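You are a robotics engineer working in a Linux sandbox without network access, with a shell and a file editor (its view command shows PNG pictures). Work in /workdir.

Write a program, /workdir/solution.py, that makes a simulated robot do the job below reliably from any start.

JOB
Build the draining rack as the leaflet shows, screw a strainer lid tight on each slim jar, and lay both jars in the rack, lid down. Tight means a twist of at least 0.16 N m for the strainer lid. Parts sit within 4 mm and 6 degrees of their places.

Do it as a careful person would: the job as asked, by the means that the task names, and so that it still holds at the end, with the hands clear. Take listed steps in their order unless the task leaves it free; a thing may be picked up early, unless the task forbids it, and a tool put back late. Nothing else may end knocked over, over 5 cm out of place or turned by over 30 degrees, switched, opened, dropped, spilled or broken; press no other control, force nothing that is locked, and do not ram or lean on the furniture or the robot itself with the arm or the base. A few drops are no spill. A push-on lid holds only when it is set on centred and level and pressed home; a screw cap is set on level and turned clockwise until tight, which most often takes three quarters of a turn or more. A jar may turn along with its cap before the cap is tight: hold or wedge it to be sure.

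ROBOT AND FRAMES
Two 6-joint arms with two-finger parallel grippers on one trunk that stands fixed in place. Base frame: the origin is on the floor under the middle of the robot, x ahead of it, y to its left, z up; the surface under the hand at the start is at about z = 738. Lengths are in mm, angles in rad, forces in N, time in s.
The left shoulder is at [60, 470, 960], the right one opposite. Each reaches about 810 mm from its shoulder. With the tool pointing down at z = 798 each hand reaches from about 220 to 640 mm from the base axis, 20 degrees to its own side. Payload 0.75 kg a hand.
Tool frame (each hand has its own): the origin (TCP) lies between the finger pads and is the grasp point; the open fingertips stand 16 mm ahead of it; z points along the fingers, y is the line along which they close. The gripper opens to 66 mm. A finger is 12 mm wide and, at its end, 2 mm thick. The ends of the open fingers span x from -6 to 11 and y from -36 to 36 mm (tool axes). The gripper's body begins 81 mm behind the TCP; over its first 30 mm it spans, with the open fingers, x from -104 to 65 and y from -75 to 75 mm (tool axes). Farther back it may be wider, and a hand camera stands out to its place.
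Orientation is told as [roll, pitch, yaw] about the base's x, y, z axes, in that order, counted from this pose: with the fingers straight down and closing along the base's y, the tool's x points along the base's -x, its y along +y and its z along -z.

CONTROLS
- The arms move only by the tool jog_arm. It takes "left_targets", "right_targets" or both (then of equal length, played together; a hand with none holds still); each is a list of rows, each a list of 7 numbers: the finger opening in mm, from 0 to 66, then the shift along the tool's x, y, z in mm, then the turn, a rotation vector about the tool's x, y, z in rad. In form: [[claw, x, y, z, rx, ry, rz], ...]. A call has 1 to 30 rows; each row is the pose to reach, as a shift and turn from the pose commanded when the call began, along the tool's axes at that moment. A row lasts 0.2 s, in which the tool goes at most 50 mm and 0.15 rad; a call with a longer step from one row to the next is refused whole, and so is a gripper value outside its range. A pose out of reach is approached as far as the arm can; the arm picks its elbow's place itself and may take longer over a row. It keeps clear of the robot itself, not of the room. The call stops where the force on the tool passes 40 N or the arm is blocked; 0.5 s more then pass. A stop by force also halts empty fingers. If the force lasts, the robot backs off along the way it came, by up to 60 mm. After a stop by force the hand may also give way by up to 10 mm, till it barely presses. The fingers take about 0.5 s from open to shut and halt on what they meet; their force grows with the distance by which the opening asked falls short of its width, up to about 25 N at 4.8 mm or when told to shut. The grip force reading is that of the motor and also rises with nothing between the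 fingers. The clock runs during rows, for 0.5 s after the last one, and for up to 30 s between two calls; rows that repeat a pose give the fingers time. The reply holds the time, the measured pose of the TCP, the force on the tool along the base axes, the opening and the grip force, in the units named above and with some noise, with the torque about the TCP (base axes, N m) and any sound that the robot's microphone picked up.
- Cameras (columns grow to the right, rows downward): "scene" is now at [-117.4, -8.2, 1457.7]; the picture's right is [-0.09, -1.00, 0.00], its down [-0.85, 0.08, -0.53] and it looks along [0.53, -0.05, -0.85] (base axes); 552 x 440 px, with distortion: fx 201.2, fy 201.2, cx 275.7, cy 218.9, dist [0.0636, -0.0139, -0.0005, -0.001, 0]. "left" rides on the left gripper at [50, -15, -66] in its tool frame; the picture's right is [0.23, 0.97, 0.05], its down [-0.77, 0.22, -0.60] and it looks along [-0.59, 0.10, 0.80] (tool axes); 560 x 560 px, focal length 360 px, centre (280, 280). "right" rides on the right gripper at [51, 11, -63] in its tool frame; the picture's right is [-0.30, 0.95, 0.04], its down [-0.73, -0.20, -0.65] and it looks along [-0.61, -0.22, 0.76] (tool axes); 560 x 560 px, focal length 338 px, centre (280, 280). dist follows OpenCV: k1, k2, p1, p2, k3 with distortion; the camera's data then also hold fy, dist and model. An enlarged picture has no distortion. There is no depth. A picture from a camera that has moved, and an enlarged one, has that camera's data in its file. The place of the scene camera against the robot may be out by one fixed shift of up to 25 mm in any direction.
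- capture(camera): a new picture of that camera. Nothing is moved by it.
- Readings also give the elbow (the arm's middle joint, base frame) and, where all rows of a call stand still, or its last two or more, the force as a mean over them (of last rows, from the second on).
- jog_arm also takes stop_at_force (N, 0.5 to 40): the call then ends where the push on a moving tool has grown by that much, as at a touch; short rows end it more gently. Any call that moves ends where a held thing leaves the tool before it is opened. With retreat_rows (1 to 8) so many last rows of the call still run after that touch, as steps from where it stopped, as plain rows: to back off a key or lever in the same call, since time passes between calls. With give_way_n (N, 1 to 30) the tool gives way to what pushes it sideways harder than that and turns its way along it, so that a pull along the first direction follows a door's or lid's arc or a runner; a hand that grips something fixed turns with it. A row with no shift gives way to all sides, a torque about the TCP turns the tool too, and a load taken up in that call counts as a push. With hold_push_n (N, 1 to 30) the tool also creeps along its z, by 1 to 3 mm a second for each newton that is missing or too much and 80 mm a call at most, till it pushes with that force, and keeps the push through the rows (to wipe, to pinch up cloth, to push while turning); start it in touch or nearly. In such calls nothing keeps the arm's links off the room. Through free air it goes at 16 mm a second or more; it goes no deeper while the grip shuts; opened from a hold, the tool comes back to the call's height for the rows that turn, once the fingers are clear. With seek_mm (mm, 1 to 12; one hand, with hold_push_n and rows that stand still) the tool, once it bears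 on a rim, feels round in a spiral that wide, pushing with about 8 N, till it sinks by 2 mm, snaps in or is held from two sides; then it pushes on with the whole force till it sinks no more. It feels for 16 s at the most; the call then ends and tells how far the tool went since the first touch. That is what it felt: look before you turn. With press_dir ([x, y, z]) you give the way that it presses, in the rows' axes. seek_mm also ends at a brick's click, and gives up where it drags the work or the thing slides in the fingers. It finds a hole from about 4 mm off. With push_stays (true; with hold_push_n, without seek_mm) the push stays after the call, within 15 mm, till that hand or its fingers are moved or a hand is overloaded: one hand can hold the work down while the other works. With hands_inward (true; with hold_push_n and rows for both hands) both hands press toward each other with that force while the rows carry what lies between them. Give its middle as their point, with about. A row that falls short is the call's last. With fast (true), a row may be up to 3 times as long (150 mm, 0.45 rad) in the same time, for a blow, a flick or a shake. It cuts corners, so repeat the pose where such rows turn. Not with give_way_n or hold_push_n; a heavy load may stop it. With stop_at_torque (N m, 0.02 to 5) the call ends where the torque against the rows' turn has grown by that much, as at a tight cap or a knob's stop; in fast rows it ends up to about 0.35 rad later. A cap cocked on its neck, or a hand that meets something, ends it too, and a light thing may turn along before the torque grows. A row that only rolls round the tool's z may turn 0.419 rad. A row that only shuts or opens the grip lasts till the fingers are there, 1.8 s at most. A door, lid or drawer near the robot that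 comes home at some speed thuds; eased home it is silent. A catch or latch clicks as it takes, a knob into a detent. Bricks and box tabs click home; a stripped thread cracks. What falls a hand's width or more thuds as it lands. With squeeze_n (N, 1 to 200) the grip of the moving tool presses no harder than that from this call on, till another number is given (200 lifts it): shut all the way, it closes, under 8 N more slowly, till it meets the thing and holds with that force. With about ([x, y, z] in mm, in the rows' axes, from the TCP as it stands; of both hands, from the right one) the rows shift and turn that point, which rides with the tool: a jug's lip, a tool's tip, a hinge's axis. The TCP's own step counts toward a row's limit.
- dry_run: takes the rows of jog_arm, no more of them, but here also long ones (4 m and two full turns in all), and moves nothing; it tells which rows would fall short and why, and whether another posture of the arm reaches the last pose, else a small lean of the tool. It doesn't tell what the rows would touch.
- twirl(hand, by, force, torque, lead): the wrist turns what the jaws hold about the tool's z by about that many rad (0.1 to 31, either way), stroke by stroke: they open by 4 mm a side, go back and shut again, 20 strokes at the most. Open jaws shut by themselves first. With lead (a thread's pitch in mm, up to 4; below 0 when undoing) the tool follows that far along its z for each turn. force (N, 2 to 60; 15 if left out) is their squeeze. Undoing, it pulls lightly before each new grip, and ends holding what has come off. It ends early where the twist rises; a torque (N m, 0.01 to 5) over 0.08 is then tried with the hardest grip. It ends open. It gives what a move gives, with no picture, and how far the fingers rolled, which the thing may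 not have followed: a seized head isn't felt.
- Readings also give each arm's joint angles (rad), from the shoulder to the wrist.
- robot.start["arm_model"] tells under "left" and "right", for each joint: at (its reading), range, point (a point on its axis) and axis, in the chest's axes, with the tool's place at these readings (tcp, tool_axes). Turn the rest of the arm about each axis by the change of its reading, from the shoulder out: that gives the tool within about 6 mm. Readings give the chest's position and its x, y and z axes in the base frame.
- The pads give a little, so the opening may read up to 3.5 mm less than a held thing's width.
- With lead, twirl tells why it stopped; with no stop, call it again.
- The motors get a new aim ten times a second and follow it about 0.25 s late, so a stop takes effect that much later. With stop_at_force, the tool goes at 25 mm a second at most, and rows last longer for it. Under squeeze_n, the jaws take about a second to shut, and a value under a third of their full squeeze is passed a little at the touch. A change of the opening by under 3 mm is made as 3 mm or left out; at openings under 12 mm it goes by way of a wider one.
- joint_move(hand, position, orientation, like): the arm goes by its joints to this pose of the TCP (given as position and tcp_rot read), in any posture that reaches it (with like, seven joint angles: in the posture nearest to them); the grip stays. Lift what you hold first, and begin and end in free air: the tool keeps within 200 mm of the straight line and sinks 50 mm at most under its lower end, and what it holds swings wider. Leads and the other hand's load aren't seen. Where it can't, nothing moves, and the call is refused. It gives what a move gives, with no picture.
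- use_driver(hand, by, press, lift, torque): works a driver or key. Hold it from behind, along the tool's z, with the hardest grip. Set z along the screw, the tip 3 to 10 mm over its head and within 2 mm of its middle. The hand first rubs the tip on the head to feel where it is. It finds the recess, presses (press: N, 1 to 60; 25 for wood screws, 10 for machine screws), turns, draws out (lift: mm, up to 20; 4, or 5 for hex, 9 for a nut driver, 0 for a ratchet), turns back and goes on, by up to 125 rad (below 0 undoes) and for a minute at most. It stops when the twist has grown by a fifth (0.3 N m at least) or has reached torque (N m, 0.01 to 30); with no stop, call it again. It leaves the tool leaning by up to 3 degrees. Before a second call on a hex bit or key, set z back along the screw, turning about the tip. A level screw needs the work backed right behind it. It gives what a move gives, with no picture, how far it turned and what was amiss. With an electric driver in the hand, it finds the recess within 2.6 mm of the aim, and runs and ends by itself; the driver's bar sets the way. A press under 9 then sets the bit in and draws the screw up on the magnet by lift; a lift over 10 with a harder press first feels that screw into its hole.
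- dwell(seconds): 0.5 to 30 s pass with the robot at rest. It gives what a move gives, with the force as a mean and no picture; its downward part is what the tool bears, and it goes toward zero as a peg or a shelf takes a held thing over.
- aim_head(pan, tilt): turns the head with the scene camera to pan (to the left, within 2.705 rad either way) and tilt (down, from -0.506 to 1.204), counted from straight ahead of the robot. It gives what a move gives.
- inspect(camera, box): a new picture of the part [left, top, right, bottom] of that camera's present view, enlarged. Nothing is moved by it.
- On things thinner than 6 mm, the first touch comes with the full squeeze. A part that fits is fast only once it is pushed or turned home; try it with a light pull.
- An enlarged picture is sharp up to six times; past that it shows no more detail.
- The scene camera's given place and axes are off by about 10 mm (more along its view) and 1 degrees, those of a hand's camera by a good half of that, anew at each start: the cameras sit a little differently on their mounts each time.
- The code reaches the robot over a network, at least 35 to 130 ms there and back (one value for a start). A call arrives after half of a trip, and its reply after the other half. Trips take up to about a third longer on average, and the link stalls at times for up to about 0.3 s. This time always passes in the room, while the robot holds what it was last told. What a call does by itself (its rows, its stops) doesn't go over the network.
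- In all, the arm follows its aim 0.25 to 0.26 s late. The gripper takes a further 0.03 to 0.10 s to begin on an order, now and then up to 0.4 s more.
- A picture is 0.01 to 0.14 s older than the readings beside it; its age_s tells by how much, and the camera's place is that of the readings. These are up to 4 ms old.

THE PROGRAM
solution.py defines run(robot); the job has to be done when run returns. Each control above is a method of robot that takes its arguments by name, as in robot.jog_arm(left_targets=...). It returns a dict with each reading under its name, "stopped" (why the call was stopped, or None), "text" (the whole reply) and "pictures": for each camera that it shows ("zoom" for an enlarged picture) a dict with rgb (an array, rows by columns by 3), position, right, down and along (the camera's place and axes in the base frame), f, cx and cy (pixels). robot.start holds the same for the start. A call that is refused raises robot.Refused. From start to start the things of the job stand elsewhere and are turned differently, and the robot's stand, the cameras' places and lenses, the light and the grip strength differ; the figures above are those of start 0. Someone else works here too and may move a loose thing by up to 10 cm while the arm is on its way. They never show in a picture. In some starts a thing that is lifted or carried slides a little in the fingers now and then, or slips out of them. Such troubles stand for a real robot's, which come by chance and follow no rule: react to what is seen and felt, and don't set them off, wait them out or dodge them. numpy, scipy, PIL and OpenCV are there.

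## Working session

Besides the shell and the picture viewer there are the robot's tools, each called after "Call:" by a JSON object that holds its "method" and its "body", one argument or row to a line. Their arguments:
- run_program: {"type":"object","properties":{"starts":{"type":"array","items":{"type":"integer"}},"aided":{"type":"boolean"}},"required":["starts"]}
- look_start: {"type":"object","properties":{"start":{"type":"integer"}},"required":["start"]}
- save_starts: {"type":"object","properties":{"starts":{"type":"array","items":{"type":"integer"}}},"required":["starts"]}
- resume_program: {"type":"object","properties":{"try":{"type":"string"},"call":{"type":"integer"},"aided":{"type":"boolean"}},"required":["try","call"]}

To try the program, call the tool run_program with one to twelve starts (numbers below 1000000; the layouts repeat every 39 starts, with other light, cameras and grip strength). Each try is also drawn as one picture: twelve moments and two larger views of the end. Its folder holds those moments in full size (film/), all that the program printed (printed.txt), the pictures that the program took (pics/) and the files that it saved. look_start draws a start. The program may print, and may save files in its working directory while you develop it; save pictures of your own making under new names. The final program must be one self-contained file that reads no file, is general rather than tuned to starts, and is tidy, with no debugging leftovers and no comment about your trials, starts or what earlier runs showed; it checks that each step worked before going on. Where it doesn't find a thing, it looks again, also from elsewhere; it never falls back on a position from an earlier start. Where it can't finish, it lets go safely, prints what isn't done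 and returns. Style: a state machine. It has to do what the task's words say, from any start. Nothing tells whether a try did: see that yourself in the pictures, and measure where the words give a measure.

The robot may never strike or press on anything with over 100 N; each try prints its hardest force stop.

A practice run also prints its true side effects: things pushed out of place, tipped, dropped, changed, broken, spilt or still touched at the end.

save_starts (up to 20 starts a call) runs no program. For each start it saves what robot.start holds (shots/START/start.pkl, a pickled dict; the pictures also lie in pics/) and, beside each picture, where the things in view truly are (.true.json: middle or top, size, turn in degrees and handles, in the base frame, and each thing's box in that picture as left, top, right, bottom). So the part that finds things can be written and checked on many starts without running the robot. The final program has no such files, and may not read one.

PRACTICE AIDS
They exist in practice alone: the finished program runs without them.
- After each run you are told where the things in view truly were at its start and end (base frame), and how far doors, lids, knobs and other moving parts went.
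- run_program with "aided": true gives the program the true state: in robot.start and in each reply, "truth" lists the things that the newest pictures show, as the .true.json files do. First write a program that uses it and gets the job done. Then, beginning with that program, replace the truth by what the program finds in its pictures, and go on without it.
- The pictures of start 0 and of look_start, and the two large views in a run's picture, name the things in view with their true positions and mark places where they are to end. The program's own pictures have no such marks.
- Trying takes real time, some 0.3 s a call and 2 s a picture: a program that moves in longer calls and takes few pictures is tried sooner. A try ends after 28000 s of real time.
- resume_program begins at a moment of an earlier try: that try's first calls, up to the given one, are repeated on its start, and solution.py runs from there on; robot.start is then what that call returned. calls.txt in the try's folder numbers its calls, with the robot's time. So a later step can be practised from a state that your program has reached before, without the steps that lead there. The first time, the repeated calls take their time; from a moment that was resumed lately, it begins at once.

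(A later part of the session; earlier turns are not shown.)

```bash
cd /workdir && cat src/35_search.py src/40_estimate.py
```

```text
# ---------------------------------------------------------------- finding things anywhere on the table

def turned(T, step, span=360):
    return [pose(rot_z(angle * DEG)) @ T for angle in range(0, span, step)]


SPOTS = np.array([(x, y, 0) for x in range(230, 745, 5) for y in range(-590, 500, 5)], np.float32)
POSTURES = {'base': turned(np.eye(4), 5), 'side': turned(shift(z=BOARD_TOP), 8), 'rail': turned(shift(z=25), 4, 180),
            'jar': [shift(z=BOARD_TOP)], 'lid': [shift(z=BOARD_TOP)], 'closed jar': [np.eye(4)],
            'jar board': turned(np.eye(4), 5), 'rail board': turned(np.eye(4), 5, 180)}
NUDGES = np.array(list(product((-1, 0, 1), repeat=5)))
CLEAR_CONTRAST = 0.2


def edge_strength(view, outline, rows, seen, blur_mm):
    """From 0 to 1, how clear an edge lies at each of the points `seen`, which are (outline rows, trials, 3)."""
    blur = max(round(2 * blur_mm * view.f / float(seen[0, :, 2].mean())) / 2, 0.8)
    contrast = view.contrast(outline.looks[rows], view.pixels(seen), outline.normals[rows, None], blur)
    return np.tanh(np.maximum(contrast / CLEAR_CONTRAST, -0.3))


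def telling(outline):
    """A weight for each point, high for the rarer looks; the sheen, which needs the right light, has none."""
    _, look, counts = np.unique(outline.looks, return_inverse=True, return_counts=True)
    weights = (outline.looks != 'sheen') / (counts[look] + 5.0) ** 0.7
    return weights * np.count_nonzero(weights) / max(weights.sum(), 1e-9)


def proposals(view, kind, spots, postures, count):
    """Poses, anywhere in a view, at which much of a shape's outline meets edges."""
    back, found = inverse(view.place), []
    spots = spots[view.inside(view.pixels(apply(back, spots)), 10) & (apply(back, spots)[:, 2] < 2 * view.place[2, 3])]
    if not len(spots):
        return []
    moves = (spots @ back[:3, :3].T).astype(np.float32)
    for T in postures:
        outline = Outline(view, SHAPES[kind], back @ shift(*spots.mean(axis=0)) @ T)
        if len(outline) < FEWEST_POINTS:
            continue
        left, sums = np.arange(len(spots)), np.cumsum(telling(outline))
        for points, kept in ((14, 500), (90, 40)):
            rows = np.searchsorted(sums, (np.arange(points) + 0.5) / points * sums[-1])
            seen = apply(back @ T, outline.points[rows]).astype(np.float32)[:, None] + moves[left]
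            score = edge_strength(view, outline, rows, seen, 2.2).mean(axis=0)
            order = np.argsort(-score)[:kept]
            left, score = left[order], score[order]
        found += [(value, shift(*spot) @ T) for value, spot in zip(score, spots[left])]
    chosen = []
    for _, T in sorted(found, key=lambda pair: -pair[0]):
        if all(norm(T[:3, 3] - other[:3, 3]) > 11 or norm(T[:3, :3] - other[:3, :3]) > 0.4 for other in chosen):
            chosen.append(T)
        if len(chosen) == count:
            break
    return chosen


class Sighting:
    """A proposed pose, nudged to where it agrees best with several views, and then a little for each of them."""

    def __init__(self, views, kind, T, others):
        self.kind, self.shape = kind, SHAPES[kind]
        outlines = [(view, self.outline(view, T, others)) for view in views]
        outlines = [(view, outline) for view, outline in outlines if len(outline)]
        spin, lean = (kind not in ROUND) / HULLS[kind].radius, (kind == 'side') / HULLS[kind].radius
        ways = [1, 1, any(view.arm for view in views) and not lean, spin, lean]
        self.T = self.nudged(T, outlines, ways, (3, 3, 2, 2, 1, 1, 0.5))
        self.seen = [(view, self.nudged(self.T, [(view, outline)], [1, 1, 1, spin / 2, 0], (2, 1, 0.5)))
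                     for view, outline in outlines]

    def outline(self, view, T, others):
        back = inverse(view.place)
        return Outline(view, self.shape, back @ T, view.robot + [(shape, back @ place) for shape, place in others])

    @staticmethod
    def nudged(T, outlines, ways, steps):
        for step in steps:
            trials = np.array([pose(rot_z(spin) @ T[:3, :3] @ rot_y(lean), T[:3, 3] + (x, y, z))
                               for x, y, z, spin, lean in np.unique(NUDGES * ways * step, axis=0)])
            score = np.zeros(len(trials))
            for view, outline in outlines:
                seen = (inverse(view.place) @ trials)[:, :3] @ np.c_[outline.points, np.ones(len(outline))].T
                score += telling(outline) @ edge_strength(view, outline, slice(None), seen.transpose(2, 0, 1), 0.8 * step)
            T = trials[score.argmax()]
        return T

    def weigh(self, others):
        """Sets how much of the outline that the other solids leave visible is confirmed, in all and as a share."""
        confirmed, length = 0.0, 0.0
        for view, T in self.seen:
            outline = self.outline(view, T, others)
            if len(outline):
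                mm = apply(inverse(view.place) @ T, outline.points)[:, 2].mean() / view.f
                targets, trust = view.nearest_edges(outline.looks, outline.pixels, outline.normals, max(2.0, 2.0 / mm))
                misses = np.linalg.norm(targets - outline.pixels, axis=1) / max(1.2, 1.3 / mm)
                lengths = 4 * mm * telling(outline)
                confirmed += lengths @ (trust * np.exp(-0.5 * misses ** 2))
                length += lengths.sum()
        self.evidence, self.share = confirmed - 0.45 * length, confirmed / (length + 15)
        return self.evidence


def overlap(kind, T, other_kind, other_T):
    """Whether two things would have to share space."""
    def inside(points, shape, place):
        return np.mean(np.min([solid.gaps(place, points) for solid in shape], axis=0) < 1.0)
    return max(inside(apply(T, CLOUDS[kind]), SHAPES[other_kind], other_T),
               inside(apply(other_T, CLOUDS[other_kind]), SHAPES[kind], T)) > 0.1


def sightings(views, kind, count, known, spots):
    """The best-confirmed poses for up to `count` things of a kind; `known` lists other things as (kind, pose)."""
    solids = [(SHAPES[other], T) for other, T in known]
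    pool = [Sighting(views, kind, T, solids) for view in views
            for T in proposals(view, kind, spots, POSTURES[kind], 3 + 2 * count)]
    for sighting in pool:
        sighting.weigh(solids)
    pool = [sighting for sighting in pool if sighting.share > 0.3 and not any(
        overlap(kind, sighting.T, other, T) for other, T in known if other == kind)]
    chosen = []
    for _ in range(count if count == 1 else 2 * count):
        chosen = chosen[len(chosen) >= count:]
        free = [one for one in pool if not any(overlap(kind, one.T, kind, other.T) for other in chosen)]
        screens = solids + [(other.shape, other.T) for other in chosen]
        best = max(free, key=lambda one: one.weigh(screens), default=None)
        if best and best.share > 0.5:
            chosen.append(best)
    return chosen


# ---------------------------------------------------------------- arm kinematics

SIDE_SIGN = {'left': -1, 'right': 1}
SHOULDERS = {'left': np.array([60.0, 470, 960]), 'right': np.array([60.0, -470, 960])}
ELBOW, FOREARM_LENGTH, HAND_LENGTH = np.array([59.5, 0, 300.0]), 300.0, 199.8
WRIST_REACH = 598.0
JOINT_LOW = np.array([-3.054, -1.815, 0.035, -3.054, -1.832, -3.054])
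JOINT_HIGH = np.array([3.054, 1.221, 3.106, 3.054, 2.199, 3.054])


def chain(hand, q):
    """The tool's pose, the forearm's pose, and a point on and the direction of each joint's axis."""
    s, shoulder = SIDE_SIGN[hand], SHOULDERS[hand]
    upper = rot_z(s * q[0]) @ rot_y(q[1])
    elbow, fore = shoulder + upper @ ELBOW, upper @ rot_y(q[2])
    wrist, bent = elbow + FOREARM_LENGTH * fore[:, 2], fore @ rot_z(s * q[3]) @ rot_y(q[4])
    tool = pose(bent @ rot_z(s * q[5]), wrist + HAND_LENGTH * bent[:, 2])
    axes = np.array([s * EZ, upper[:, 1], upper[:, 1], s * fore[:, 2], bent[:, 1], s * bent[:, 2]])
    return tool, pose(fore, elbow), np.array([shoulder, shoulder, elbow, wrist, wrist, wrist]), axes


def forward(hand, q):
    return chain(hand, q)[0]


def backward(hand, T):
    """Joint angles for a tool pose, elbow up and wrist bent forward; the arm is stretched if it falls short."""
    s, upper = SIDE_SIGN[hand], norm(ELBOW)
    wrist = T[:3, 3] - HAND_LENGTH * T[:3, 2] - SHOULDERS[hand]
    crook = np.arctan2(ELBOW[0], ELBOW[2])
    bend = np.arccos(np.clip((wrist @ wrist - upper ** 2 - FOREARM_LENGTH ** 2) / (2 * upper * FOREARM_LENGTH), -1, 1))
    lean = (np.arctan2(norm(wrist[:2]), wrist[2]) - crook
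            - np.arctan2(FOREARM_LENGTH * np.sin(bend), upper + FOREARM_LENGTH * np.cos(bend)))
    M = (rot_z(heading(wrist)) @ rot_y(lean + bend + crook)).T @ T[:3, :3]
    return np.array([s * heading(wrist), lean, bend + crook, s * heading(M[:, 2]),
                     np.arccos(np.clip(M[2, 2], -1, 1)), s * np.arctan2(M[2, 1], -M[2, 0])])


def within_reach(hand, T):
    """The pose, drawn level toward the shoulder as far as the arm needs it."""
    wrist = T[:3, 3] - HAND_LENGTH * T[:3, 2] - SHOULDERS[hand]
    excess = norm(wrist[:2]) - np.sqrt(WRIST_REACH ** 2 - wrist[2] ** 2)
    return shift(*-max(excess, 0) * unit(wrist[:2])) @ T


def joint_room(q):
    """The least angle left to a joint's limit, to a stretched elbow or to a straight wrist."""
    return min((q - JOINT_LOW).min(), (JOINT_HIGH - q).min(), q[2] - 0.42, q[4] - 0.25)


def holding_torques(hand, q):
    """Rough torques (N m) with which the motors carry the arm."""
    tool, fore, points, axes = chain(hand, q)
    masses = [(0.8, (points[1] + 2 * points[2]) / 3, 2), (0.75, apply(fore, (0, 0, 180)), 3),
              (0.7, apply(tool, (-8, 0, -125)), 6)]
    levers = np.zeros((6, 3))
    for mass, centre, carriers in masses:
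        levers[:carriers] += mass * (centre - points[:carriers])
    return 9.81e-3 * (axes[:, 0] * levers[:, 1] - axes[:, 1] * levers[:, 0])


# ---------------------------------------------------------------- joint estimate of all poses

def adjoint(T):
    R = T[:3, :3]
    return np.block([[R, np.cross(T[:3, 3], R.T).T], [np.zeros((3, 3)), R]])


def doubt(mm, degrees):
    """Standard deviations of a pose along and about its own axes, as the root of a covariance."""
    return np.diag(np.r_[np.broadcast_to(mm, 3), np.broadcast_to(degrees, 3) * DEG])


class Belief:
    """One Kalman filter over the arms' errors, the cameras' mounts and the places of the things."""
    SIZE = 160

    def __init__(self):
        self.spread = np.zeros((self.SIZE, self.SIZE))
        self.nodes, self.used = [], 0

    def enrol(self, node, count):
        self.nodes.append(node)
        self.used += count
        return np.arange(self.used - count, self.used)

    def forget(self, slots, deviations):
        self.spread[slots] = 0
        self.spread[:, slots] = 0
        self.spread[np.ix_(slots, slots)] = deviations @ deviations.T

    def snapshot(self):
        return self.spread.copy(), [dict(vars(node)) for node in self.nodes]

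    def restore(self, snapshot):
        self.spread = snapshot[0].copy()
        for node, state in zip(self.nodes, snapshot[1]):
            vars(node).update(state)

    @staticmethod
    def slopes(node, origin):
        return adjoint(inverse(node.place)) @ (node.slopes() - origin.slopes())

    def relative(self, node, origin):
        """The pose of a node in the frame of another, and its spread as a twist in its own frame."""
        slopes = self.slopes(node, origin)
        return inverse(origin.place) @ node.place, slopes @ self.spread @ slopes.T

    def absorb(self, node, origin, guess, information, pull):
        """Takes in a measurement of a relative pose, given as information and pull on a twist of the guess."""
        total = np.zeros(self.SIZE)
        for _ in range(3):
            slopes = self.slopes(node, origin)
            bent = to_twist(inverse(guess) @ inverse(origin.place) @ node.place) - slopes @ total
            gain = self.spread @ slopes.T @ np.linalg.inv(np.eye(6) + information @ slopes @ self.spread @ slopes.T)
            step = gain @ (pull - information @ bent) - total
            total += step
            for each in self.nodes:
                each.nudge(step[each.slots])
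        self.spread -= gain @ information @ slopes @ self.spread
        self.spread = (self.spread + self.spread.T) / 2


class Node:
    """A frame with an uncertain pose in the frame of its parent."""

    def __init__(self, belief, parent, T, deviations):
        self.belief, self.slots = belief, belief.enrol(self, 6)
        self.put(parent, T, deviations)

    def put(self, parent, T, deviations):
        self.parent, self.T = parent, T
        self.belief.forget(self.slots, deviations)

    def loosen(self, deviations):
        self.belief.spread[np.ix_(self.slots, self.slots)] += deviations @ deviations.T

    def pin(self, T, ways):
        """Takes in that the pose is T along these ways, which are twists divided by their standard deviations."""
        self.belief.absorb(self, self.parent, T, ways.T @ ways, np.zeros(6))

    def hand_over(self, parent):
        """From now on the frame rides with another parent; what is known of its place is kept."""
        change = np.eye(Belief.SIZE)
        change[self.slots] = self.belief.slopes(self, parent)
        self.belief.spread = change @ self.belief.spread @ change.T
        self.parent, self.T = parent, inverse(parent.place) @ self.place

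    @property
    def place(self):
        return self.parent.place @ self.T if self.parent else self.T

    @property
    def at(self):
        return self.place[:3, 3]

    def slopes(self):
        slopes = self.parent.slopes() if self.parent else np.zeros((6, Belief.SIZE))
        slopes[:, self.slots] += adjoint(self.place)
        return slopes

    def nudge(self, step):
        self.T = self.T @ from_twist(step)


class Thing(Node):
    def __init__(self, belief, kind):
        super().__init__(belief, None, np.eye(4), doubt(0, 0))
        self.kind = kind

    @property
    def shape(self):
        return SHAPES[self.kind]

    @property
    def corners(self):
        return apply(self.place, HULLS[self.kind].corners)

    @property
    def freedoms(self):
        """Strikes out of a twist the turn about the thing's own axis of symmetry."""
        return np.diag([1, 1, 1, self.kind != 'rail', 1, self.kind not in ROUND])

    def about_parent(self, deviations):
        """Deviations along and about the parent's axes, in the thing's own frame."""
        return self.freedoms @ adjoint(inverse(self.T)) @ deviations


class Tool:
    """The true tool frame: the motors' angles plus fixed offsets, sag and a play that changes as they move."""
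    OFFSETS = np.array([1.0, 1.4, 1.8, 2.6, 2.2, 2.8]) * DEG
    SAG = np.array([0, 0.05, 0.2, 0.3, 0.5, 0]) * DEG
    PLAY = np.array([0.1, 0.08, 0.1, 0.25, 0.25, 0.3]) * DEG

    def __init__(self, belief, hand, q):
        self.belief, self.hand, self.slots = belief, hand, belief.enrol(self, 18)
        self.errors, self.q, self.torques = np.zeros((3, 6)), q, holding_torques(hand, q)
        belief.forget(self.slots, np.diag(np.r_[self.OFFSETS, self.SAG, self.PLAY]))

    def moved_to(self, q):
        self.stir(np.abs(q - self.q).max() / 0.3)
        self.q, self.torques = q, holding_torques(self.hand, q)

    def stir(self, amount):
        kept, play, spread = np.exp(-amount), self.slots[12:], self.belief.spread
        self.errors[2] *= kept
        spread[play] *= kept
        spread[:, play] *= kept
        spread[play, play] += (1 - kept ** 2) * self.PLAY ** 2

    def error(self, torques):
        return self.errors[0] + self.errors[1] * torques + self.errors[2]

    def motor_angles(self, T):
        q = backward(self.hand, T)
        return q - self.error(holding_torques(self.hand, q))

    def place_at(self, q):
        return forward(self.hand, q + self.error(holding_torques(self.hand, q)))

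    def links(self):
        return chain(self.hand, self.q + self.error(self.torques))

    @property
    def place(self):
        return self.links()[0]

    def slopes(self):
        _, _, points, axes = self.links()
        twists = np.c_[np.cross(points, axes), axes].T
        slopes = np.zeros((6, Belief.SIZE))
        slopes[:, self.slots] = np.hstack([twists, twists * self.torques, twists])
        return slopes

    def nudge(self, step):
        self.errors = self.errors + step.reshape(3, 6)
```

```bash
cd /workdir && cat src/50_arm.py src/70_handling.py
```

```text
# ---------------------------------------------------------------- moving an arm

FULL_OPEN = 66.0


class Trouble(Exception):
    """A step did not work out; the state machine looks again and decides how to go on."""


def read_pose(reply, hand):
    return pose(Rotation.from_euler('xyz', reply[hand + '_tcp_rot']).as_matrix() @ DOWN, reply[hand + '_position'])


def eased(count):
    """Shares of a way for rows that start and end gently, at most 1 / count apart."""
    count = max(int(np.ceil(count)), 1)
    speeds = np.ones(count) if count < 3 else np.r_[0.3, 0.7, np.ones(count - 2), 0.65, 0.3, 0.1]
    return np.cumsum(speeds) / speeds.sum()


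class Arm:
    """Moves the true tool frame, leading the soft joints by what gravity and friction take."""
    SOFTNESS = np.array([1.5, 2.85, 2.9, 12.0, 12.0, 60.0]) * 1e-3
    FRICTION = np.array([2.5, 2.0, 2.0, 3.0, 4.0, 4.5]) * 1e-3
    LOAD_FRICTION = np.array([0, 1.9, 1.9, 0, 4.0, 0]) * 1e-3

    def __init__(self, robot, hand):
        self.robot, self.hand, self.reply = robot, hand, robot.start
        self.command = read_pose(robot.start, hand)
        self.command_known = False
        self.lens = robot.start['pictures'][hand]
        self.mount = inverse(self.command) @ View(self.lens).told
        self.claw = FULL_OPEN
        self.tool = self.camera = self.load = None
        self.sticking = np.ones((2, 6))

    def enrol(self, belief):
        self.tool = Tool(belief, self.hand, backward(self.hand, read_pose(self.reply, self.hand)))
        self.camera = Node(belief, self.tool, self.mount, doubt((4, 4, 8), 0.5))

    @property
    def width(self):
        return self.reply[self.hand + '_gripper_width']

    @property
    def place(self):
        return self.tool.place

    def grips(self, width):
        return -4.5 < self.width - width < 2.5 and self.width > 1

    def note(self, reply):
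        self.reply = reply
        self.tool.moved_to(backward(self.hand, read_pose(reply, self.hand)))

    def lead(self, q, directions):
        """How far the command must lie ahead of these angles for the joints to move in these directions."""
        torques = holding_torques(self.hand, q)
        friction = (self.FRICTION + self.LOAD_FRICTION * np.abs(torques)) * np.where(directions > 0, *self.sticking)
        return self.SOFTNESS * torques + directions * friction

    def lose_command(self):
        self.command = forward(self.hand, self.tool.q + self.lead(self.tool.q, np.zeros(6)))
        self.command_known = False

    def anchor(self):
        """In free air: makes the commanded pose known again by giving it outright."""
        if self.command_known:
            return
        q = self.tool.q + self.lead(self.tool.q, np.zeros(6))
        T = forward(self.hand, q)
        angles = Rotation.from_matrix(T[:3, :3] @ DOWN).as_euler('xyz')
        try:
            self.note(self.robot.joint_move(hand=self.hand, position=T[:3, 3].tolist(), orientation=angles.tolist(),
                                            like=np.insert(q, 2, 0).tolist()))
        except self.robot.Refused:
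            return
        self.command, self.command_known = T, True

    def send(self, commands, **options):
        """Plays commanded poses as rows; gives the reason if the robot stopped early."""
        steps, last = [], self.command
        for T in commands:
            way = to_twist(inverse(last) @ T)
            count = int(max(norm(way[:3]) / 48, norm(way[3:]) / 0.145)) + 1
            steps += [blend(last, T, (k + 1) / count) for k in range(count)]
            last = T
        for first in range(0, len(steps), 30):
            part = steps[first:first + 30]
            rows = [[float(self.claw), *to_twist(inverse(self.command) @ T).tolist()] for T in part]
            self.note(self.robot.jog_arm(**{self.hand + '_targets': rows}, **options))
            self.command = part[-1]
            if self.reply['stopped']:
                self.lose_command()
                return self.reply['stopped']
        return None

    def follow(self, path, free=True, push=np.zeros(3)):
        """Takes the motors along a list of angles, pressing with the force `push` (N) on what is in the way."""
        q = self.tool.q
        beyond = np.maximum(JOINT_LOW - [q, *path], [q, *path] - JOINT_HIGH).max(axis=1)
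        if beyond.max() > max(beyond[0], 0) + 0.15 or np.abs(np.diff([q, *path], axis=0)).max() > 1:
            raise Trouble('the %s arm cannot bend that way' % self.hand)
        rest = self.lead(q, np.zeros(6))
        ahead = backward(self.hand, self.command) - q - rest
        directions = np.clip(ahead / np.abs(self.lead(q, np.where(ahead > 0, 1, -1)) - rest), -1, 1)
        commands, turned_at = [], q
        push = push + (WEIGHTS[self.load.kind] if self.load else 0) * EZ
        for goal in path:
            moving = np.abs(goal - turned_at) > 6e-4
            directions = np.where(moving, np.sign(goal - turned_at), directions)
            turned_at = np.where(moving, goal, turned_at)
            tool, _, points, axes = chain(self.hand, goal)
            press = self.SOFTNESS * (np.cross(axes, tool[:3, 3] - points) @ push) * 1e-3
            commands.append(forward(self.hand, goal + self.lead(goal, directions) + press))
        stopped = self.send(commands + commands[-1:] * 2)
        if stopped:
            raise Trouble(stopped)
        if free and self.command_known:
            self.learn_friction(path[-1], directions, np.abs(self.tool.q - q) > 3e-3)

    def learn_friction(self, goal, directions, moved):
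        assumed = np.abs(self.lead(goal, directions) - self.lead(goal, np.zeros(6)))
        for j in np.flatnonzero(moved & (np.abs(directions) == 1)):
            short = (goal[j] - self.tool.q[j]) * directions[j] / assumed[j]
            side = int(directions[j] < 0)
            self.sticking[side, j] = np.clip(self.sticking[side, j] * (1 + 0.3 * np.clip(short, -0.5, 0.5)), 0.3, 2.5)

    def room(self, T):
        return joint_room(self.tool.motor_angles(T))

    def line_path(self, start, goal, step):
        """Angles for rows that go straight from one pose to another, by about `step` mm a row."""
        way = to_twist(inverse(start) @ goal)
        count = max(norm(way[:3]), 250 * norm(way[3:])) / step
        return [self.tool.motor_angles(blend(start, goal, share)) for share in eased(count)]

    def escape_path(self, start, goal, step):
        """Like a line's path, but the tool gives way where the arm's reach or a joint's range ends."""
        path = np.unwrap(self.line_path(start, within_reach(self.hand, goal), step), axis=0)
        return list(np.clip(path, np.minimum(JOINT_LOW + 0.04, path[0]), np.maximum(JOINT_HIGH - 0.04, path[0])))

    def withdraw(self, T, step):
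        self.follow(self.escape_path(self.place, T, step), free=False)

    def line(self, T, step=20.0, **options):
        self.follow(self.line_path(self.place, T, step), **options)

    def reach(self, T, step=20.0, within=1.0, tries=3):
        """Moves straight to a pose and corrects until the readings agree with it."""
        self.line(T, step)
        for _ in range(tries):
            if self.miss(T) <= within:
                break
            self.line(T, 4.0)

    def take_over(self, thing):
        """The thing rides with the tool from now on; the fingers have pushed it into their middle."""
        thing.hand_over(self.tool)
        thing.loosen(thing.about_parent(doubt((0.7, 2, 0.7), (1.5, 0.3, 1.5))))
        pinched, closing = inverse(thing.T)[:3, 3] * SPINES[thing.kind], thing.T[1, :3]
        thing.pin(shift(y=-apply(thing.T, pinched)[1]) @ thing.T, np.r_[closing, np.cross(pinched, closing)][None] / 0.4)
        self.load = thing

    def bringing(self, T):
        """The tool's pose that gives the load this pose."""
        return T @ inverse(self.load.T)

    def miss(self, T):
        way = to_twist(inverse(self.place) @ T)
        return max(norm(way[:3]), 100 * norm(way[3:]))

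    def swing_path(self, start, goal, step=35.0):
        """Angles for rows that go from one posture to another by the joints."""
        poses = [forward(self.hand, start + (goal - start) * share) for share in np.linspace(0, 1, 7)]
        ways = [to_twist(inverse(A) @ B) for A, B in zip(poses, poses[1:])]
        count = 6 * max(max(norm(way[:3]), 270 * norm(way[3:])) for way in ways) / step
        return [start + (goal - start) * share for share in eased(max(count, np.abs(goal - start).max() / 0.15))]

    def grip(self, opening, **options):
        self.claw = opening
        stopped = self.send([self.command] * 3, **options)
        if stopped:
            raise Trouble(stopped)

    def points(self, T, width=None, loaded=True):
        """Points on the forearm, the hand and its load when the tool has this pose."""
        width = self.width if width is None else width
        points = [apply(T, HAND_CLOUD), apply(chain(self.hand, backward(self.hand, T))[1], FOREARM_CLOUD)]
        points += [apply(T @ shift(y=side * width / 2), FINGER_CLOUDS[side]) for side in (-1, 1)]
        if self.load and loaded:
            points.append(apply(T @ self.load.T, CLOUDS[self.load.kind]))
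        return np.vstack(points)

    def fingers(self):
        return [(FINGERS[side], self.place @ shift(y=side * self.width / 2)) for side in (-1, 1)]

    def limbs(self):
        """The shapes of the whole arm with their places."""
        tool, fore = self.tool.links()[:2]
        return self.fingers() + [(HAND, tool), (FOREARM, fore), (UPPER_ARM, fore @ pose(rot_y(-self.tool.q[2])) @ shift(*-ELBOW))]


# ---------------------------------------------------------------- taking and setting down

ON_TABLE = doubt((1, 1, 0.05), (0.03, 0.03, 0.5))


def from_above(point, closing, lean=0.0, depth=0.0):
    """A grip with the fingers down, closing along a heading; `point` lies `depth` ahead of the tool's origin."""
    return pose(rot_z(closing - np.pi / 2) @ DOWN @ rot_y(lean), point) @ shift(x=-3, z=-depth)


def backed_off(T, distance):
    """The tool drawn back along its fingers, and lifted a little if they are level."""
    return shift(z=distance * max(0.5 + T[2, 2], 0)) @ T @ shift(z=-distance)


def flat(T):
    """A pose on the table as x, y and yaw."""
    return np.r_[T[:2, 3], heading(T[:3, 0])]


def standing(x, y, yaw=0.0, z=0.0):
    return pose(rot_z(yaw), (x, y, z))


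def best_of(options, complaint):
    """What follows the score in the option with the highest one."""
    if not options:
        raise Trouble(complaint)
    return max(options, key=lambda option: option[0])[1:]


class Workplace(Scene):
    """A scene in which the hands take, carry and let go of things."""

    def confirm(self, thing, *cameras):
        """Makes sure that a thing is where it is thought to be, and sharpens that."""
        if refuted(self.look(thing, *cameras)):
            self.lose(thing)
            raise Trouble('the %s is not where it was' % thing.kind)

    def close_in(self, arm, thing, grip, opening, back, helper=None):
        """Brings the open fingers round a thing; `grip` is the tool's pose in its frame."""
        arm.claw = FULL_OPEN
        self.travel(arm, backed_off(thing.place @ grip, back))
        thing.loosen(RESTING[thing.kind] / 3)
        self.confirm(thing, helper, arm)
        arm.claw = opening
        for distance in (back - 15, 0):
            arm.reach(backed_off(thing.place @ grip, distance), 10.0, 1.5, 1)
            self.confirm(thing, helper, arm)
        if arm.miss(thing.place @ grip) > 1.2:
            arm.reach(thing.place @ grip, 4.0, 1.2, 2)

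    def shut(self, arm, thing, width):
        arm.grip(0.0)
        if not arm.grips(width):
            raise Trouble('the fingers did not close on the %s' % thing.kind)

    def pick_up(self, arm, thing, rise):
        """Shuts the fingers on a thing, lifts it and sees how it sits in them."""
        self.shut(arm, thing, WIDTHS[thing.kind])
        arm.take_over(thing)
        arm.withdraw(shift(z=rise) @ arm.place, 6.0)
        thing.loosen(thing.about_parent(SLIDING / 4))
        self.measure((None, arm), thing)

    def measure(self, cameras, load, *targets):
        """Looks at the thing in hand and at the things that are to take it."""
        views = [self.picture(camera, load.corners, 35.0) for camera in cameras]
        for target in targets:
            target.loosen(RESTING[target.kind] / 8)
            self.fit_in_turn(target, views)
        load.loosen(self.slack(load) / 18)
        if all(refuted(self.fit(load, views, size * self.slack(load))) for size in (1, 2)):
            raise Trouble('the %s is not where the hand should have it' % load.kind)

    def standing_room(self, thing, T):
        return self.gaps(apply(T, CLOUDS[thing.kind]), but=[thing]).min()

    def set_down(self, arm, T, back):
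        """Stands the held thing at a place, turned whichever way suits the arm, and lets go of it."""
        thing, options = arm.load, []
        for spin in np.arange(0, 360, 12) * DEG:
            goal = arm.bringing(T @ pose(rot_z(spin)))
            if min(arm.room(goal), arm.room(backed_off(goal, 70))) > 0.07:
                room = min(self.room(arm, backed_off(goal, way), FULL_OPEN, loaded=False) for way in (0, 30, 60))
                options.append((min(room, 15) - 3 * norm(to_twist(inverse(arm.place) @ goal)[3:]), T @ pose(rot_z(spin))))
        T, = best_of(options, 'the %s cannot be set down there' % thing.kind)
        self.travel(arm, arm.bringing(shift(z=8) @ T))
        self.measure((None, arm), thing)
        arm.line(arm.bringing(shift(z=-2) @ T), 3.0, free=False)
        self.let_go(arm, min(arm.width + 20, FULL_OPEN), back)
        thing.pin(standing(*flat(thing.T), apply(inverse(self.table.place), T[:3, 3])[2]), np.diag([0, 0, 2, 300, 300, 0]))

    def let_go(self, arm, opening, back=0.0, up=0.0, onto=None):
        """Opens the fingers and draws them back, or up, past the sides of what they held."""
        if arm.load:
            arm.load.hand_over(onto or self.table)
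            arm.load.loosen(doubt(1, 1))
            arm.load = None
        arm.grip(opening)
        across = arm.place[:3, 1]
        arm.withdraw(shift(*up * unit(EZ - across[2] * across)) @ backed_off(arm.place, back), 10.0)

    def disengage(self, arm, release):
        """Gets a hand clear of whatever it was at; it keeps its load unless told to release it."""
        arm.note(self.robot.dwell(seconds=0.5))
        if arm.load and not arm.grips(WIDTHS[arm.load.kind]):
            arm.load.hand_over(self.table)
            self.lose(arm.load)
            arm.load = None
        if arm.load and not release:
            arm.withdraw(shift(z=AMPLE - max(self.room(arm, arm.place), 0)) @ arm.place, 5.0)
        elif arm.load or self.room(arm, arm.place) < 20:
            self.let_go(arm, min(max(arm.width, arm.claw) + 12, FULL_OPEN), 60)
        arm.anchor()


def put_down(scene):
    """Frees a hand of a load that is of no use now, on a clear spot of the table."""
    arm = scene.right if scene.right.load else scene.left
    if not scene.other(arm).load:
        scene.park(scene.other(arm))
    z = -HULLS[arm.load.kind].corners[:, 2].min()
    places = [scene.table.place @ shift(x, -y * SIDE_SIGN[arm.hand], z) for x in (300, 360, 420) for y in range(180, 480, 40)]
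    scene.set_down(arm, max(places, key=lambda T: scene.standing_room(arm.load, T) - norm(T[:3, 3] - arm.load.at) / 100), 70)
```

```bash
cd /workdir && cat src/60_scene.py
```

```text
# ---------------------------------------------------------------- looking at the work

HEAD_TILT = 0.9
AMPLE = 30.0
COUNTS = {'lid': 2, 'jar': 2, 'rail': 3, 'base': 1, 'side': 2, 'rail board': 1, 'jar board': 1}
RESTING = {'lid': doubt((2, 2, 4), (0.7, 0.7, 0)), 'jar': doubt((2, 2, 4), (0.2, 0.2, 0)), 'rail': doubt((2, 2, 5), (0, 2, 3)),
           'base': doubt((2, 2, 0.2), (0.1, 0.1, 3)), 'side': doubt((2, 2, 2), (0.3, 2, 1.5)),
           'closed jar': doubt((2, 2, 2), (0.5, 0.5, 0)),
           'rail board': doubt((3, 3, 0.5), (0.1, 0.1, 3)), 'jar board': doubt((3, 3, 0.5), (0.1, 0.1, 3))}
SLIDING = doubt((7, 0.6, 7), (1.5, 8, 1.5))
STRAY_MERIT = 0.17
CLEAREST = ('base', 'lid', 'rail', 'side', 'closed jar', 'jar', 'jar board', 'rail board')
COVERS = {'side': 'rail', 'rail': 'closed jar'}
BOARD_LOADS = {'jar board': ('lid', 'jar'), 'rail board': ('rail',)}
SEEKING_STANDS = (((-1, 60), (0.7, 55), (-0.2, 62)), ((1.1, 64), (-0.6, 50), (0.3, 72)))
SWEEP = [(x, y, 45) for x in (360, 560) for y in (-430, -230, -30, 170, 370)]


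def confirmed(matches):
    return any(match.good for match in matches) and sum(match.merit for match in matches) > 0


def refuted(matches):
    return any(match.refuted for match in matches) and not confirmed(matches)


def most_central(views, point):
    return min(views, key=lambda view: norm(view.pixels(apply(inverse(view.camera.place), point)) - view.size / 2))


def clearest_first(things):
    return sorted(things, key=lambda thing: CLEAREST.index(thing.kind))


def middle_of(things):
    return np.mean([thing.at for thing in things], axis=0)


class Scene:
    """The arms, the cameras and the things, with the means to look at them."""

    def __init__(self, robot):
        self.robot = robot
        self.left, self.right = self.arms = [Arm(robot, hand) for hand in ('left', 'right')]
        self.start_afresh()

    def start_afresh(self):
        self.belief = Belief()
        for arm in self.arms:
            arm.enrol(self.belief)
        self.table = Node(self.belief, None, shift(z=740), doubt((0, 0, 10), 0))
        self.head = self.lens = None
        self.things = []
        self.missing = [Thing(self.belief, kind) for kind, count in COUNTS.items() for _ in range(count)]
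        self.base, = [thing for thing in self.missing if thing.kind == 'base']

    def aim_head(self):
        self.robot.aim_head(pan=0.0, tilt=HEAD_TILT)
        self.robot.dwell(seconds=1.0)
        self.lens = self.robot.capture(camera='scene')['pictures']['scene']
        self.head = Node(self.belief, None, View(self.lens).told, doubt((12, 12, 18), 1.0))

    def lose(self, thing):
        self.things.remove(thing)
        self.missing.append(thing)

    def regain(self, thing):
        self.missing.remove(thing)
        self.things.append(thing)

    @property
    def wanted(self):
        """The missing things that the job cannot do without."""
        return clearest_first(thing for thing in self.missing if thing.kind not in BOARD_LOADS)

    def all(self, *kinds):
        return [thing for thing in self.things if thing.kind in kinds]

    def held(self, thing):
        return thing in (self.left.load, self.right.load)

    def resting(self, kind):
        return [thing for thing in self.all(kind) if not self.held(thing)]

    def rides(self, thing):
        """Whether a thing has been put on the base."""
        over = (np.abs(apply(inverse(self.base.place), thing.at)[:2]) < (105, 80)).all()
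        return over and thing is not self.base and not self.held(thing)

    def riders(self, *kinds):
        return [thing for thing in self.all(*kinds) if self.rides(thing)]

    def covered(self, thing):
        """Whether a part of the rack is held in its place, and largely hidden, by those laid on it."""
        return self.rides(thing) and bool(self.riders(COVERS.get(thing.kind)))

    def slack(self, thing):
        """How far a thing may have slid in the fingers or been nudged where it lies."""
        if self.held(thing):
            return thing.about_parent(SLIDING)
        if self.rides(thing):
            return thing.freedoms @ doubt(4, 3)
        return thing.freedoms @ doubt((5, 5, 0.5), (0.2, 4 if thing.kind in ('side', 'rail') else 0.2, 6))

    def other(self, arm):
        return self.left if arm is self.right else self.right

    def picture(self, arm, points=None, margin=15.0):
        """An enlarged picture round these points, by an arm's camera or (arm None) by the head's."""
        name, camera = (arm.hand, arm.camera) if arm else ('scene', self.head)
        lens = (arm or self).lens
        size = np.array(lens['rgb'].shape[1::-1], float)
        pixels = np.array([(0, 0), size])
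        if points is not None:
            seen = apply(inverse(camera.place), points)
            depth = np.maximum(seen[:, 2:], 20.0)
            flat = np.vstack([seen[:, :2] / depth + s * margin / depth for s in (-1, 1)])
            if lens.get('dist') is not None:
                r2 = (flat ** 2).sum(axis=1, keepdims=True)
                flat = flat * (1 + lens['dist'][0] * r2 + lens['dist'][1] * r2 ** 2)
            pixels = np.clip(flat * lens['f'] + [lens['cx'], lens['cy']], 0, size)
        half = size / 2 * np.clip((np.ptp(pixels, axis=0) / size).max(), 1 / 3 if arm else 1 / 6, 1)
        middle = np.clip((pixels.min(axis=0) + pixels.max(axis=0)) / 2, half, size - half)
        reply = self.robot.inspect(camera=name, box=np.round(np.r_[middle - half, middle + half]).astype(int).tolist())
        view = View(reply['pictures']['zoom'])
        view.arm, view.camera = arm, camera
        if arm:
            view.q = backward(arm.hand, view.told @ inverse(arm.mount))
            arm.tool.moved_to(view.q)
        return self.situate(view)

    def situate(self, view):
        """Notes where a view's camera now stands over the table, and which parts of the robot may hide things."""
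        solids = [(PLATFORM, np.eye(4))]
        for arm in self.arms:
            solids += arm.fingers() if arm is view.arm else arm.limbs()
        view.place = inverse(self.table.place) @ view.camera.place
        view.robot = [(shape, inverse(view.camera.place) @ T) for shape, T in solids]
        return view

    def match(self, view, thing, slack=doubt(0, 0), sighted=None):
        """Seeks a thing's outline near its expected place, or where it was sighted."""
        guess, spread = sighted or self.belief.relative(thing, view.camera)
        back = inverse(view.camera.place)
        screens = self.situate(view).robot + [(other.shape, back @ other.place) for other in self.things if other is not thing]
        return Match(view, thing.shape, guess, spread + slack @ slack.T, screens)

    def fit_in_turn(self, thing, views):
        """Seeks a thing in one picture after the other and takes each good match in as a measurement."""
        matches = []
        for view in views:
            match = self.match(view, thing)
            if match.good:
                self.belief.absorb(thing, view.camera, match.guess, match.information, match.pull)
            matches.append(match)
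        return matches

    def fit(self, thing, views, slack):
        """Measures a thing; it is taken to have strayed, by about `slack`, only if all pictures together say so."""
        before = self.belief.snapshot()
        matches = self.fit_in_turn(thing, views)
        options = [(sum(match.merit for match in matches) + STRAY_MERIT, matches, self.belief.snapshot())]
        for first in [match.view for match in matches if match.doubtful]:
            self.belief.restore(before)
            thing.loosen(slack)
            wider = self.fit_in_turn(thing, sorted(views, key=lambda view: view is not first))
            if wider[0].quality > 0.6 * wider[0].clarity:
                options.append((sum(match.merit for match in wider), wider, self.belief.snapshot()))
        _, matches, belief = max(options, key=lambda option: option[0])
        self.belief.restore(belief)
        return matches

    def look(self, thing, *cameras):
        """Measures a thing in new pictures by these cameras; gives the matches."""
        return self.fit(thing, [self.picture(camera, thing.corners, 25.0) for camera in cameras], self.slack(thing))

    def overview(self):
        """The head camera's pictures of the whole work place."""
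        z = self.table.at[2]
        return [self.picture(None, np.array([(250, y - 200, z), (250, y + 200, z), (720, y, z + 110)]), 0)
                for y in (-40, -370, 290)]

    def discover(self, kind, views, near=None):
        """Seeks the missing things of a kind anywhere in these views, or only near a point."""
        missing = [thing for thing in self.missing if thing.kind == kind]
        if not missing:
            return
        for view in views:
            camera = view.arm.tool.place_at(view.q) @ view.camera.T if view.arm else self.head.place
            view.place = inverse(self.table.place) @ camera
        known = [(thing.kind, inverse(self.table.place) @ thing.place) for thing in self.things]
        spots = SPOTS if near is None else SPOTS[np.linalg.norm(SPOTS[:, :2] - near[:2], axis=1) < 150]
        found = dict(zip(missing, sightings(views, kind, len(missing), known, spots)))
        for thing, sighting in found.items():
            thing.put(self.table, sighting.T, RESTING[kind])
            self.regain(thing)
        close = [view for view in views if view.arm]
        if close:
            return self.review(close, found)
        spread = doubt(3, (0.5, 0.5, 2 * (kind not in ROUND))) ** 2
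        for thing, seen in [(thing, inverse(self.head.place) @ thing.place) for thing in found]:
            match = self.match(most_central(views, thing.at), thing, sighted=(seen, spread))
            thing.loosen(doubt((40, 40, 0), 0))
            self.belief.absorb(thing, self.head, seen, match.information, match.pull)

    def discover_board(self, kind, views):
        """Seeks a board under the things that it carries; the jar board's holders are at the end away from them."""
        if self.all(kind) or not self.all(*BOARD_LOADS[kind]):
            return
        middle = np.median([thing.at for thing in self.all(*BOARD_LOADS[kind])], axis=0)
        self.discover(kind, views, middle)
        for board in self.all(kind):
            if apply(inverse(board.place), middle)[0] > 0:
                board.T = board.T @ pose(rot_z(np.pi))

    def recall(self, kind, *cameras):
        """Looks for the missing things of a kind where they were last seen."""
        for thing in [thing for thing in self.missing if thing.kind == kind and thing.parent]:
            if confirmed(self.look(thing, *cameras)):
                self.regain(thing)

    def seek(self, kind, hint, views):
        """Goes over the table with the hands' cameras, from a hinted place on; tells whether all of a kind are found."""
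        places = [hint, hint] + sorted(apply(self.table.place, SWEEP), key=lambda place: norm(place - hint))
        for place, stands in zip(places, cycle(SEEKING_STANDS)):
            arm, place = self.left if place[1] > 0 else self.right, np.r_[place[:2], self.table.at[2] + 45]
            self.park(self.other(arm))
            close = self.go_round(arm, place, stands, 310.0 if arm.load else 235.0)
            self.recall(kind, arm, None)
            self.discover(kind, close + [most_central(views, place)], place)
            if not any(thing.kind == kind for thing in self.missing):
                return True
        return False

    def take_stock(self, views):
        """Looks whether the things still lie where they were; one that does not is missing from now on."""
        for thing in clearest_first(self.things):
            if self.held(thing) or self.covered(thing) or thing.kind in BOARD_LOADS:
                continue
            match = self.match(most_central(views, thing.at), thing, RESTING[thing.kind] / 3)
            if not (match.good or match.hidden) and refuted(self.look(thing, None)):
                self.lose(thing)

    def find_fingers(self, arm):
        """Measures how the camera sits on the hand by the outline of the fingers."""
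        shape = moved(FINGERS[-1], shift(y=-arm.width / 2)) + moved(FINGERS[1], shift(y=arm.width / 2))
        view = self.picture(arm)
        guess, spread = self.belief.relative(arm.tool, arm.camera)
        match = Match(view, shape, guess, spread)
        if match.quality > 0.7:
            self.belief.absorb(arm.tool, arm.camera, guess, 4 * match.information, 4 * match.pull)
        return match.quality > 0.7

    def gaps(self, points, arm=None, but=()):
        """For each point the distance, up to an ample one, to the things, the fixtures and the other arm."""
        solids = [(solid, np.eye(4)) for solid in PLATFORM + LEAFLET_ZONE]
        solids += [(HAZE, shift(*thing.at[:2], self.table.at[2])) for thing in self.wanted if thing.parent]
        for thing in self.things:
            if thing not in but and thing.parent is not (arm and arm.tool):
                solids += zip(thing.shape, repeat(thing.place))
        for other in self.arms:
            if arm and other is not arm and other not in but:
                solids += [(solid, T) for shape, T in other.limbs() for solid in shape]
        gaps = np.full(points.shape[:-1], AMPLE)
        for solid, T in solids:
            near = np.linalg.norm(points - apply(T, solid.centre), axis=-1) < solid.radius + AMPLE
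            if near.any():
                gaps[near] = np.minimum(gaps[near], solid.gaps(T, points[near]))
        return gaps

    def room(self, arm, T, width=None, but=(), loaded=True):
        """How far the arm keeps from everything, the table included, when the tool has this pose."""
        points = arm.points(T, width, loaded)
        return min(self.gaps(points, arm, but).min(), points[:, 2].min() - self.table.at[2] + 10)

    def passable(self, arm, poses, width=None, but=(), margin=1.0):
        """How many of these tool poses the arm can take one after the other."""
        before = arm.tool.motor_angles(poses[0])
        for count, T in enumerate(poses):
            q = arm.tool.motor_angles(T)
            if joint_room(q) < 0.07 * margin or np.abs(q - before).max() > 1.5 or self.room(arm, T, width, but) < 4 * margin:
                return count
            before = q
        return len(poses)

    def travel(self, arm, T, speed=35.0):
        """Takes the tool to a pose: straight up as far as needed, across by the joints, and straight down."""
        start, best = arm.place, None
        if self.room(arm, T) < -3:
            raise Trouble('something is in the way of the %s hand' % arm.hand)
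        wanted = min(AMPLE, self.room(arm, start), self.room(arm, T)) - 3
        for rise in (0, 40, 80, 120, 170, 230):
            top = min(start[2, 3], T[2, 3]) + rise
            up, down = [arm.escape_path(end, shift(z=top - end[2, 3]) @ end, 25.0) if top > end[2, 3]
                        else [arm.tool.motor_angles(end)] for end in (start, T)]
            across = arm.swing_path(up[-1], down[-1], speed)
            least = min(self.room(arm, arm.tool.place_at(q)) for q in up[-1:] + across)
            if best is None or least > best[0] + 2:
                best = least, up + across + down[::-1]
            if least >= (AMPLE - 3 if rise else max(wanted, 8)):
                break
        if best[0] < min(wanted, 5):
            raise Trouble('there is no free way for the %s hand' % arm.hand)
        arm.follow(best[1])

    def park(self, arm):
        sign = SIDE_SIGN[arm.hand]
        T = pose(rot_z(0.5 * sign) @ DOWN, (290, -470 * sign, self.table.at[2] + 270))
        if arm.miss(T) > 25:
            self.travel(arm, T, 45.0)
        arm.anchor()

    def viewpoint(self, arm, target, bearing, slope, distance):
        """The tool's pose from which its camera looks down at a target along this bearing."""
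        sight = rot_z(bearing) @ rot_y(slope) @ EX
        R = rot_z(bearing) @ rot_y(slope - 65 * DEG) @ DOWN
        return within_reach(arm.hand, pose(R, target - distance * sight - R @ arm.mount[:3, 3]))

    def watch(self, arm, target, bearing, slope):
        """Brings a hand to where its camera sees the other one's work, as near as is safe."""
        arm.claw = 0.0 if arm.load else FULL_OPEN
        for distance in range(240, 400, 20):
            T = self.viewpoint(arm, target, bearing, slope, distance)
            if arm.room(T) > 0 and self.room(arm, T @ shift(z=15), FULL_OPEN) > 28:
                return self.travel(arm, T, 45.0)

    def go_round(self, arm, target, stands, height=270.0):
        """Looks at a place from several sides, which also teaches the arm's errors; gives the views."""
        views = []
        for aside, slope in stands:
            bearing = heading(target - SHOULDERS[arm.hand]) + aside * SIDE_SIGN[arm.hand]
            self.travel(arm, self.viewpoint(arm, target, bearing, slope * DEG, height / np.sin(slope * DEG)), 45.0)
            views.append(self.picture(arm))
            self.review(views[-1:], self.things)
        return views

    def review(self, views, things):
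        """Fits things in views that a hand has taken while nothing was moved."""
        for view in views:
            tool, now = view.arm.tool, view.arm.tool.q
            tool.moved_to(view.q)
            for thing in clearest_first(things):
                if norm(thing.at - view.camera.at) < 520 and thing.kind not in BOARD_LOADS:
                    self.fit_in_turn(thing, [view])
            tool.moved_to(now)
```

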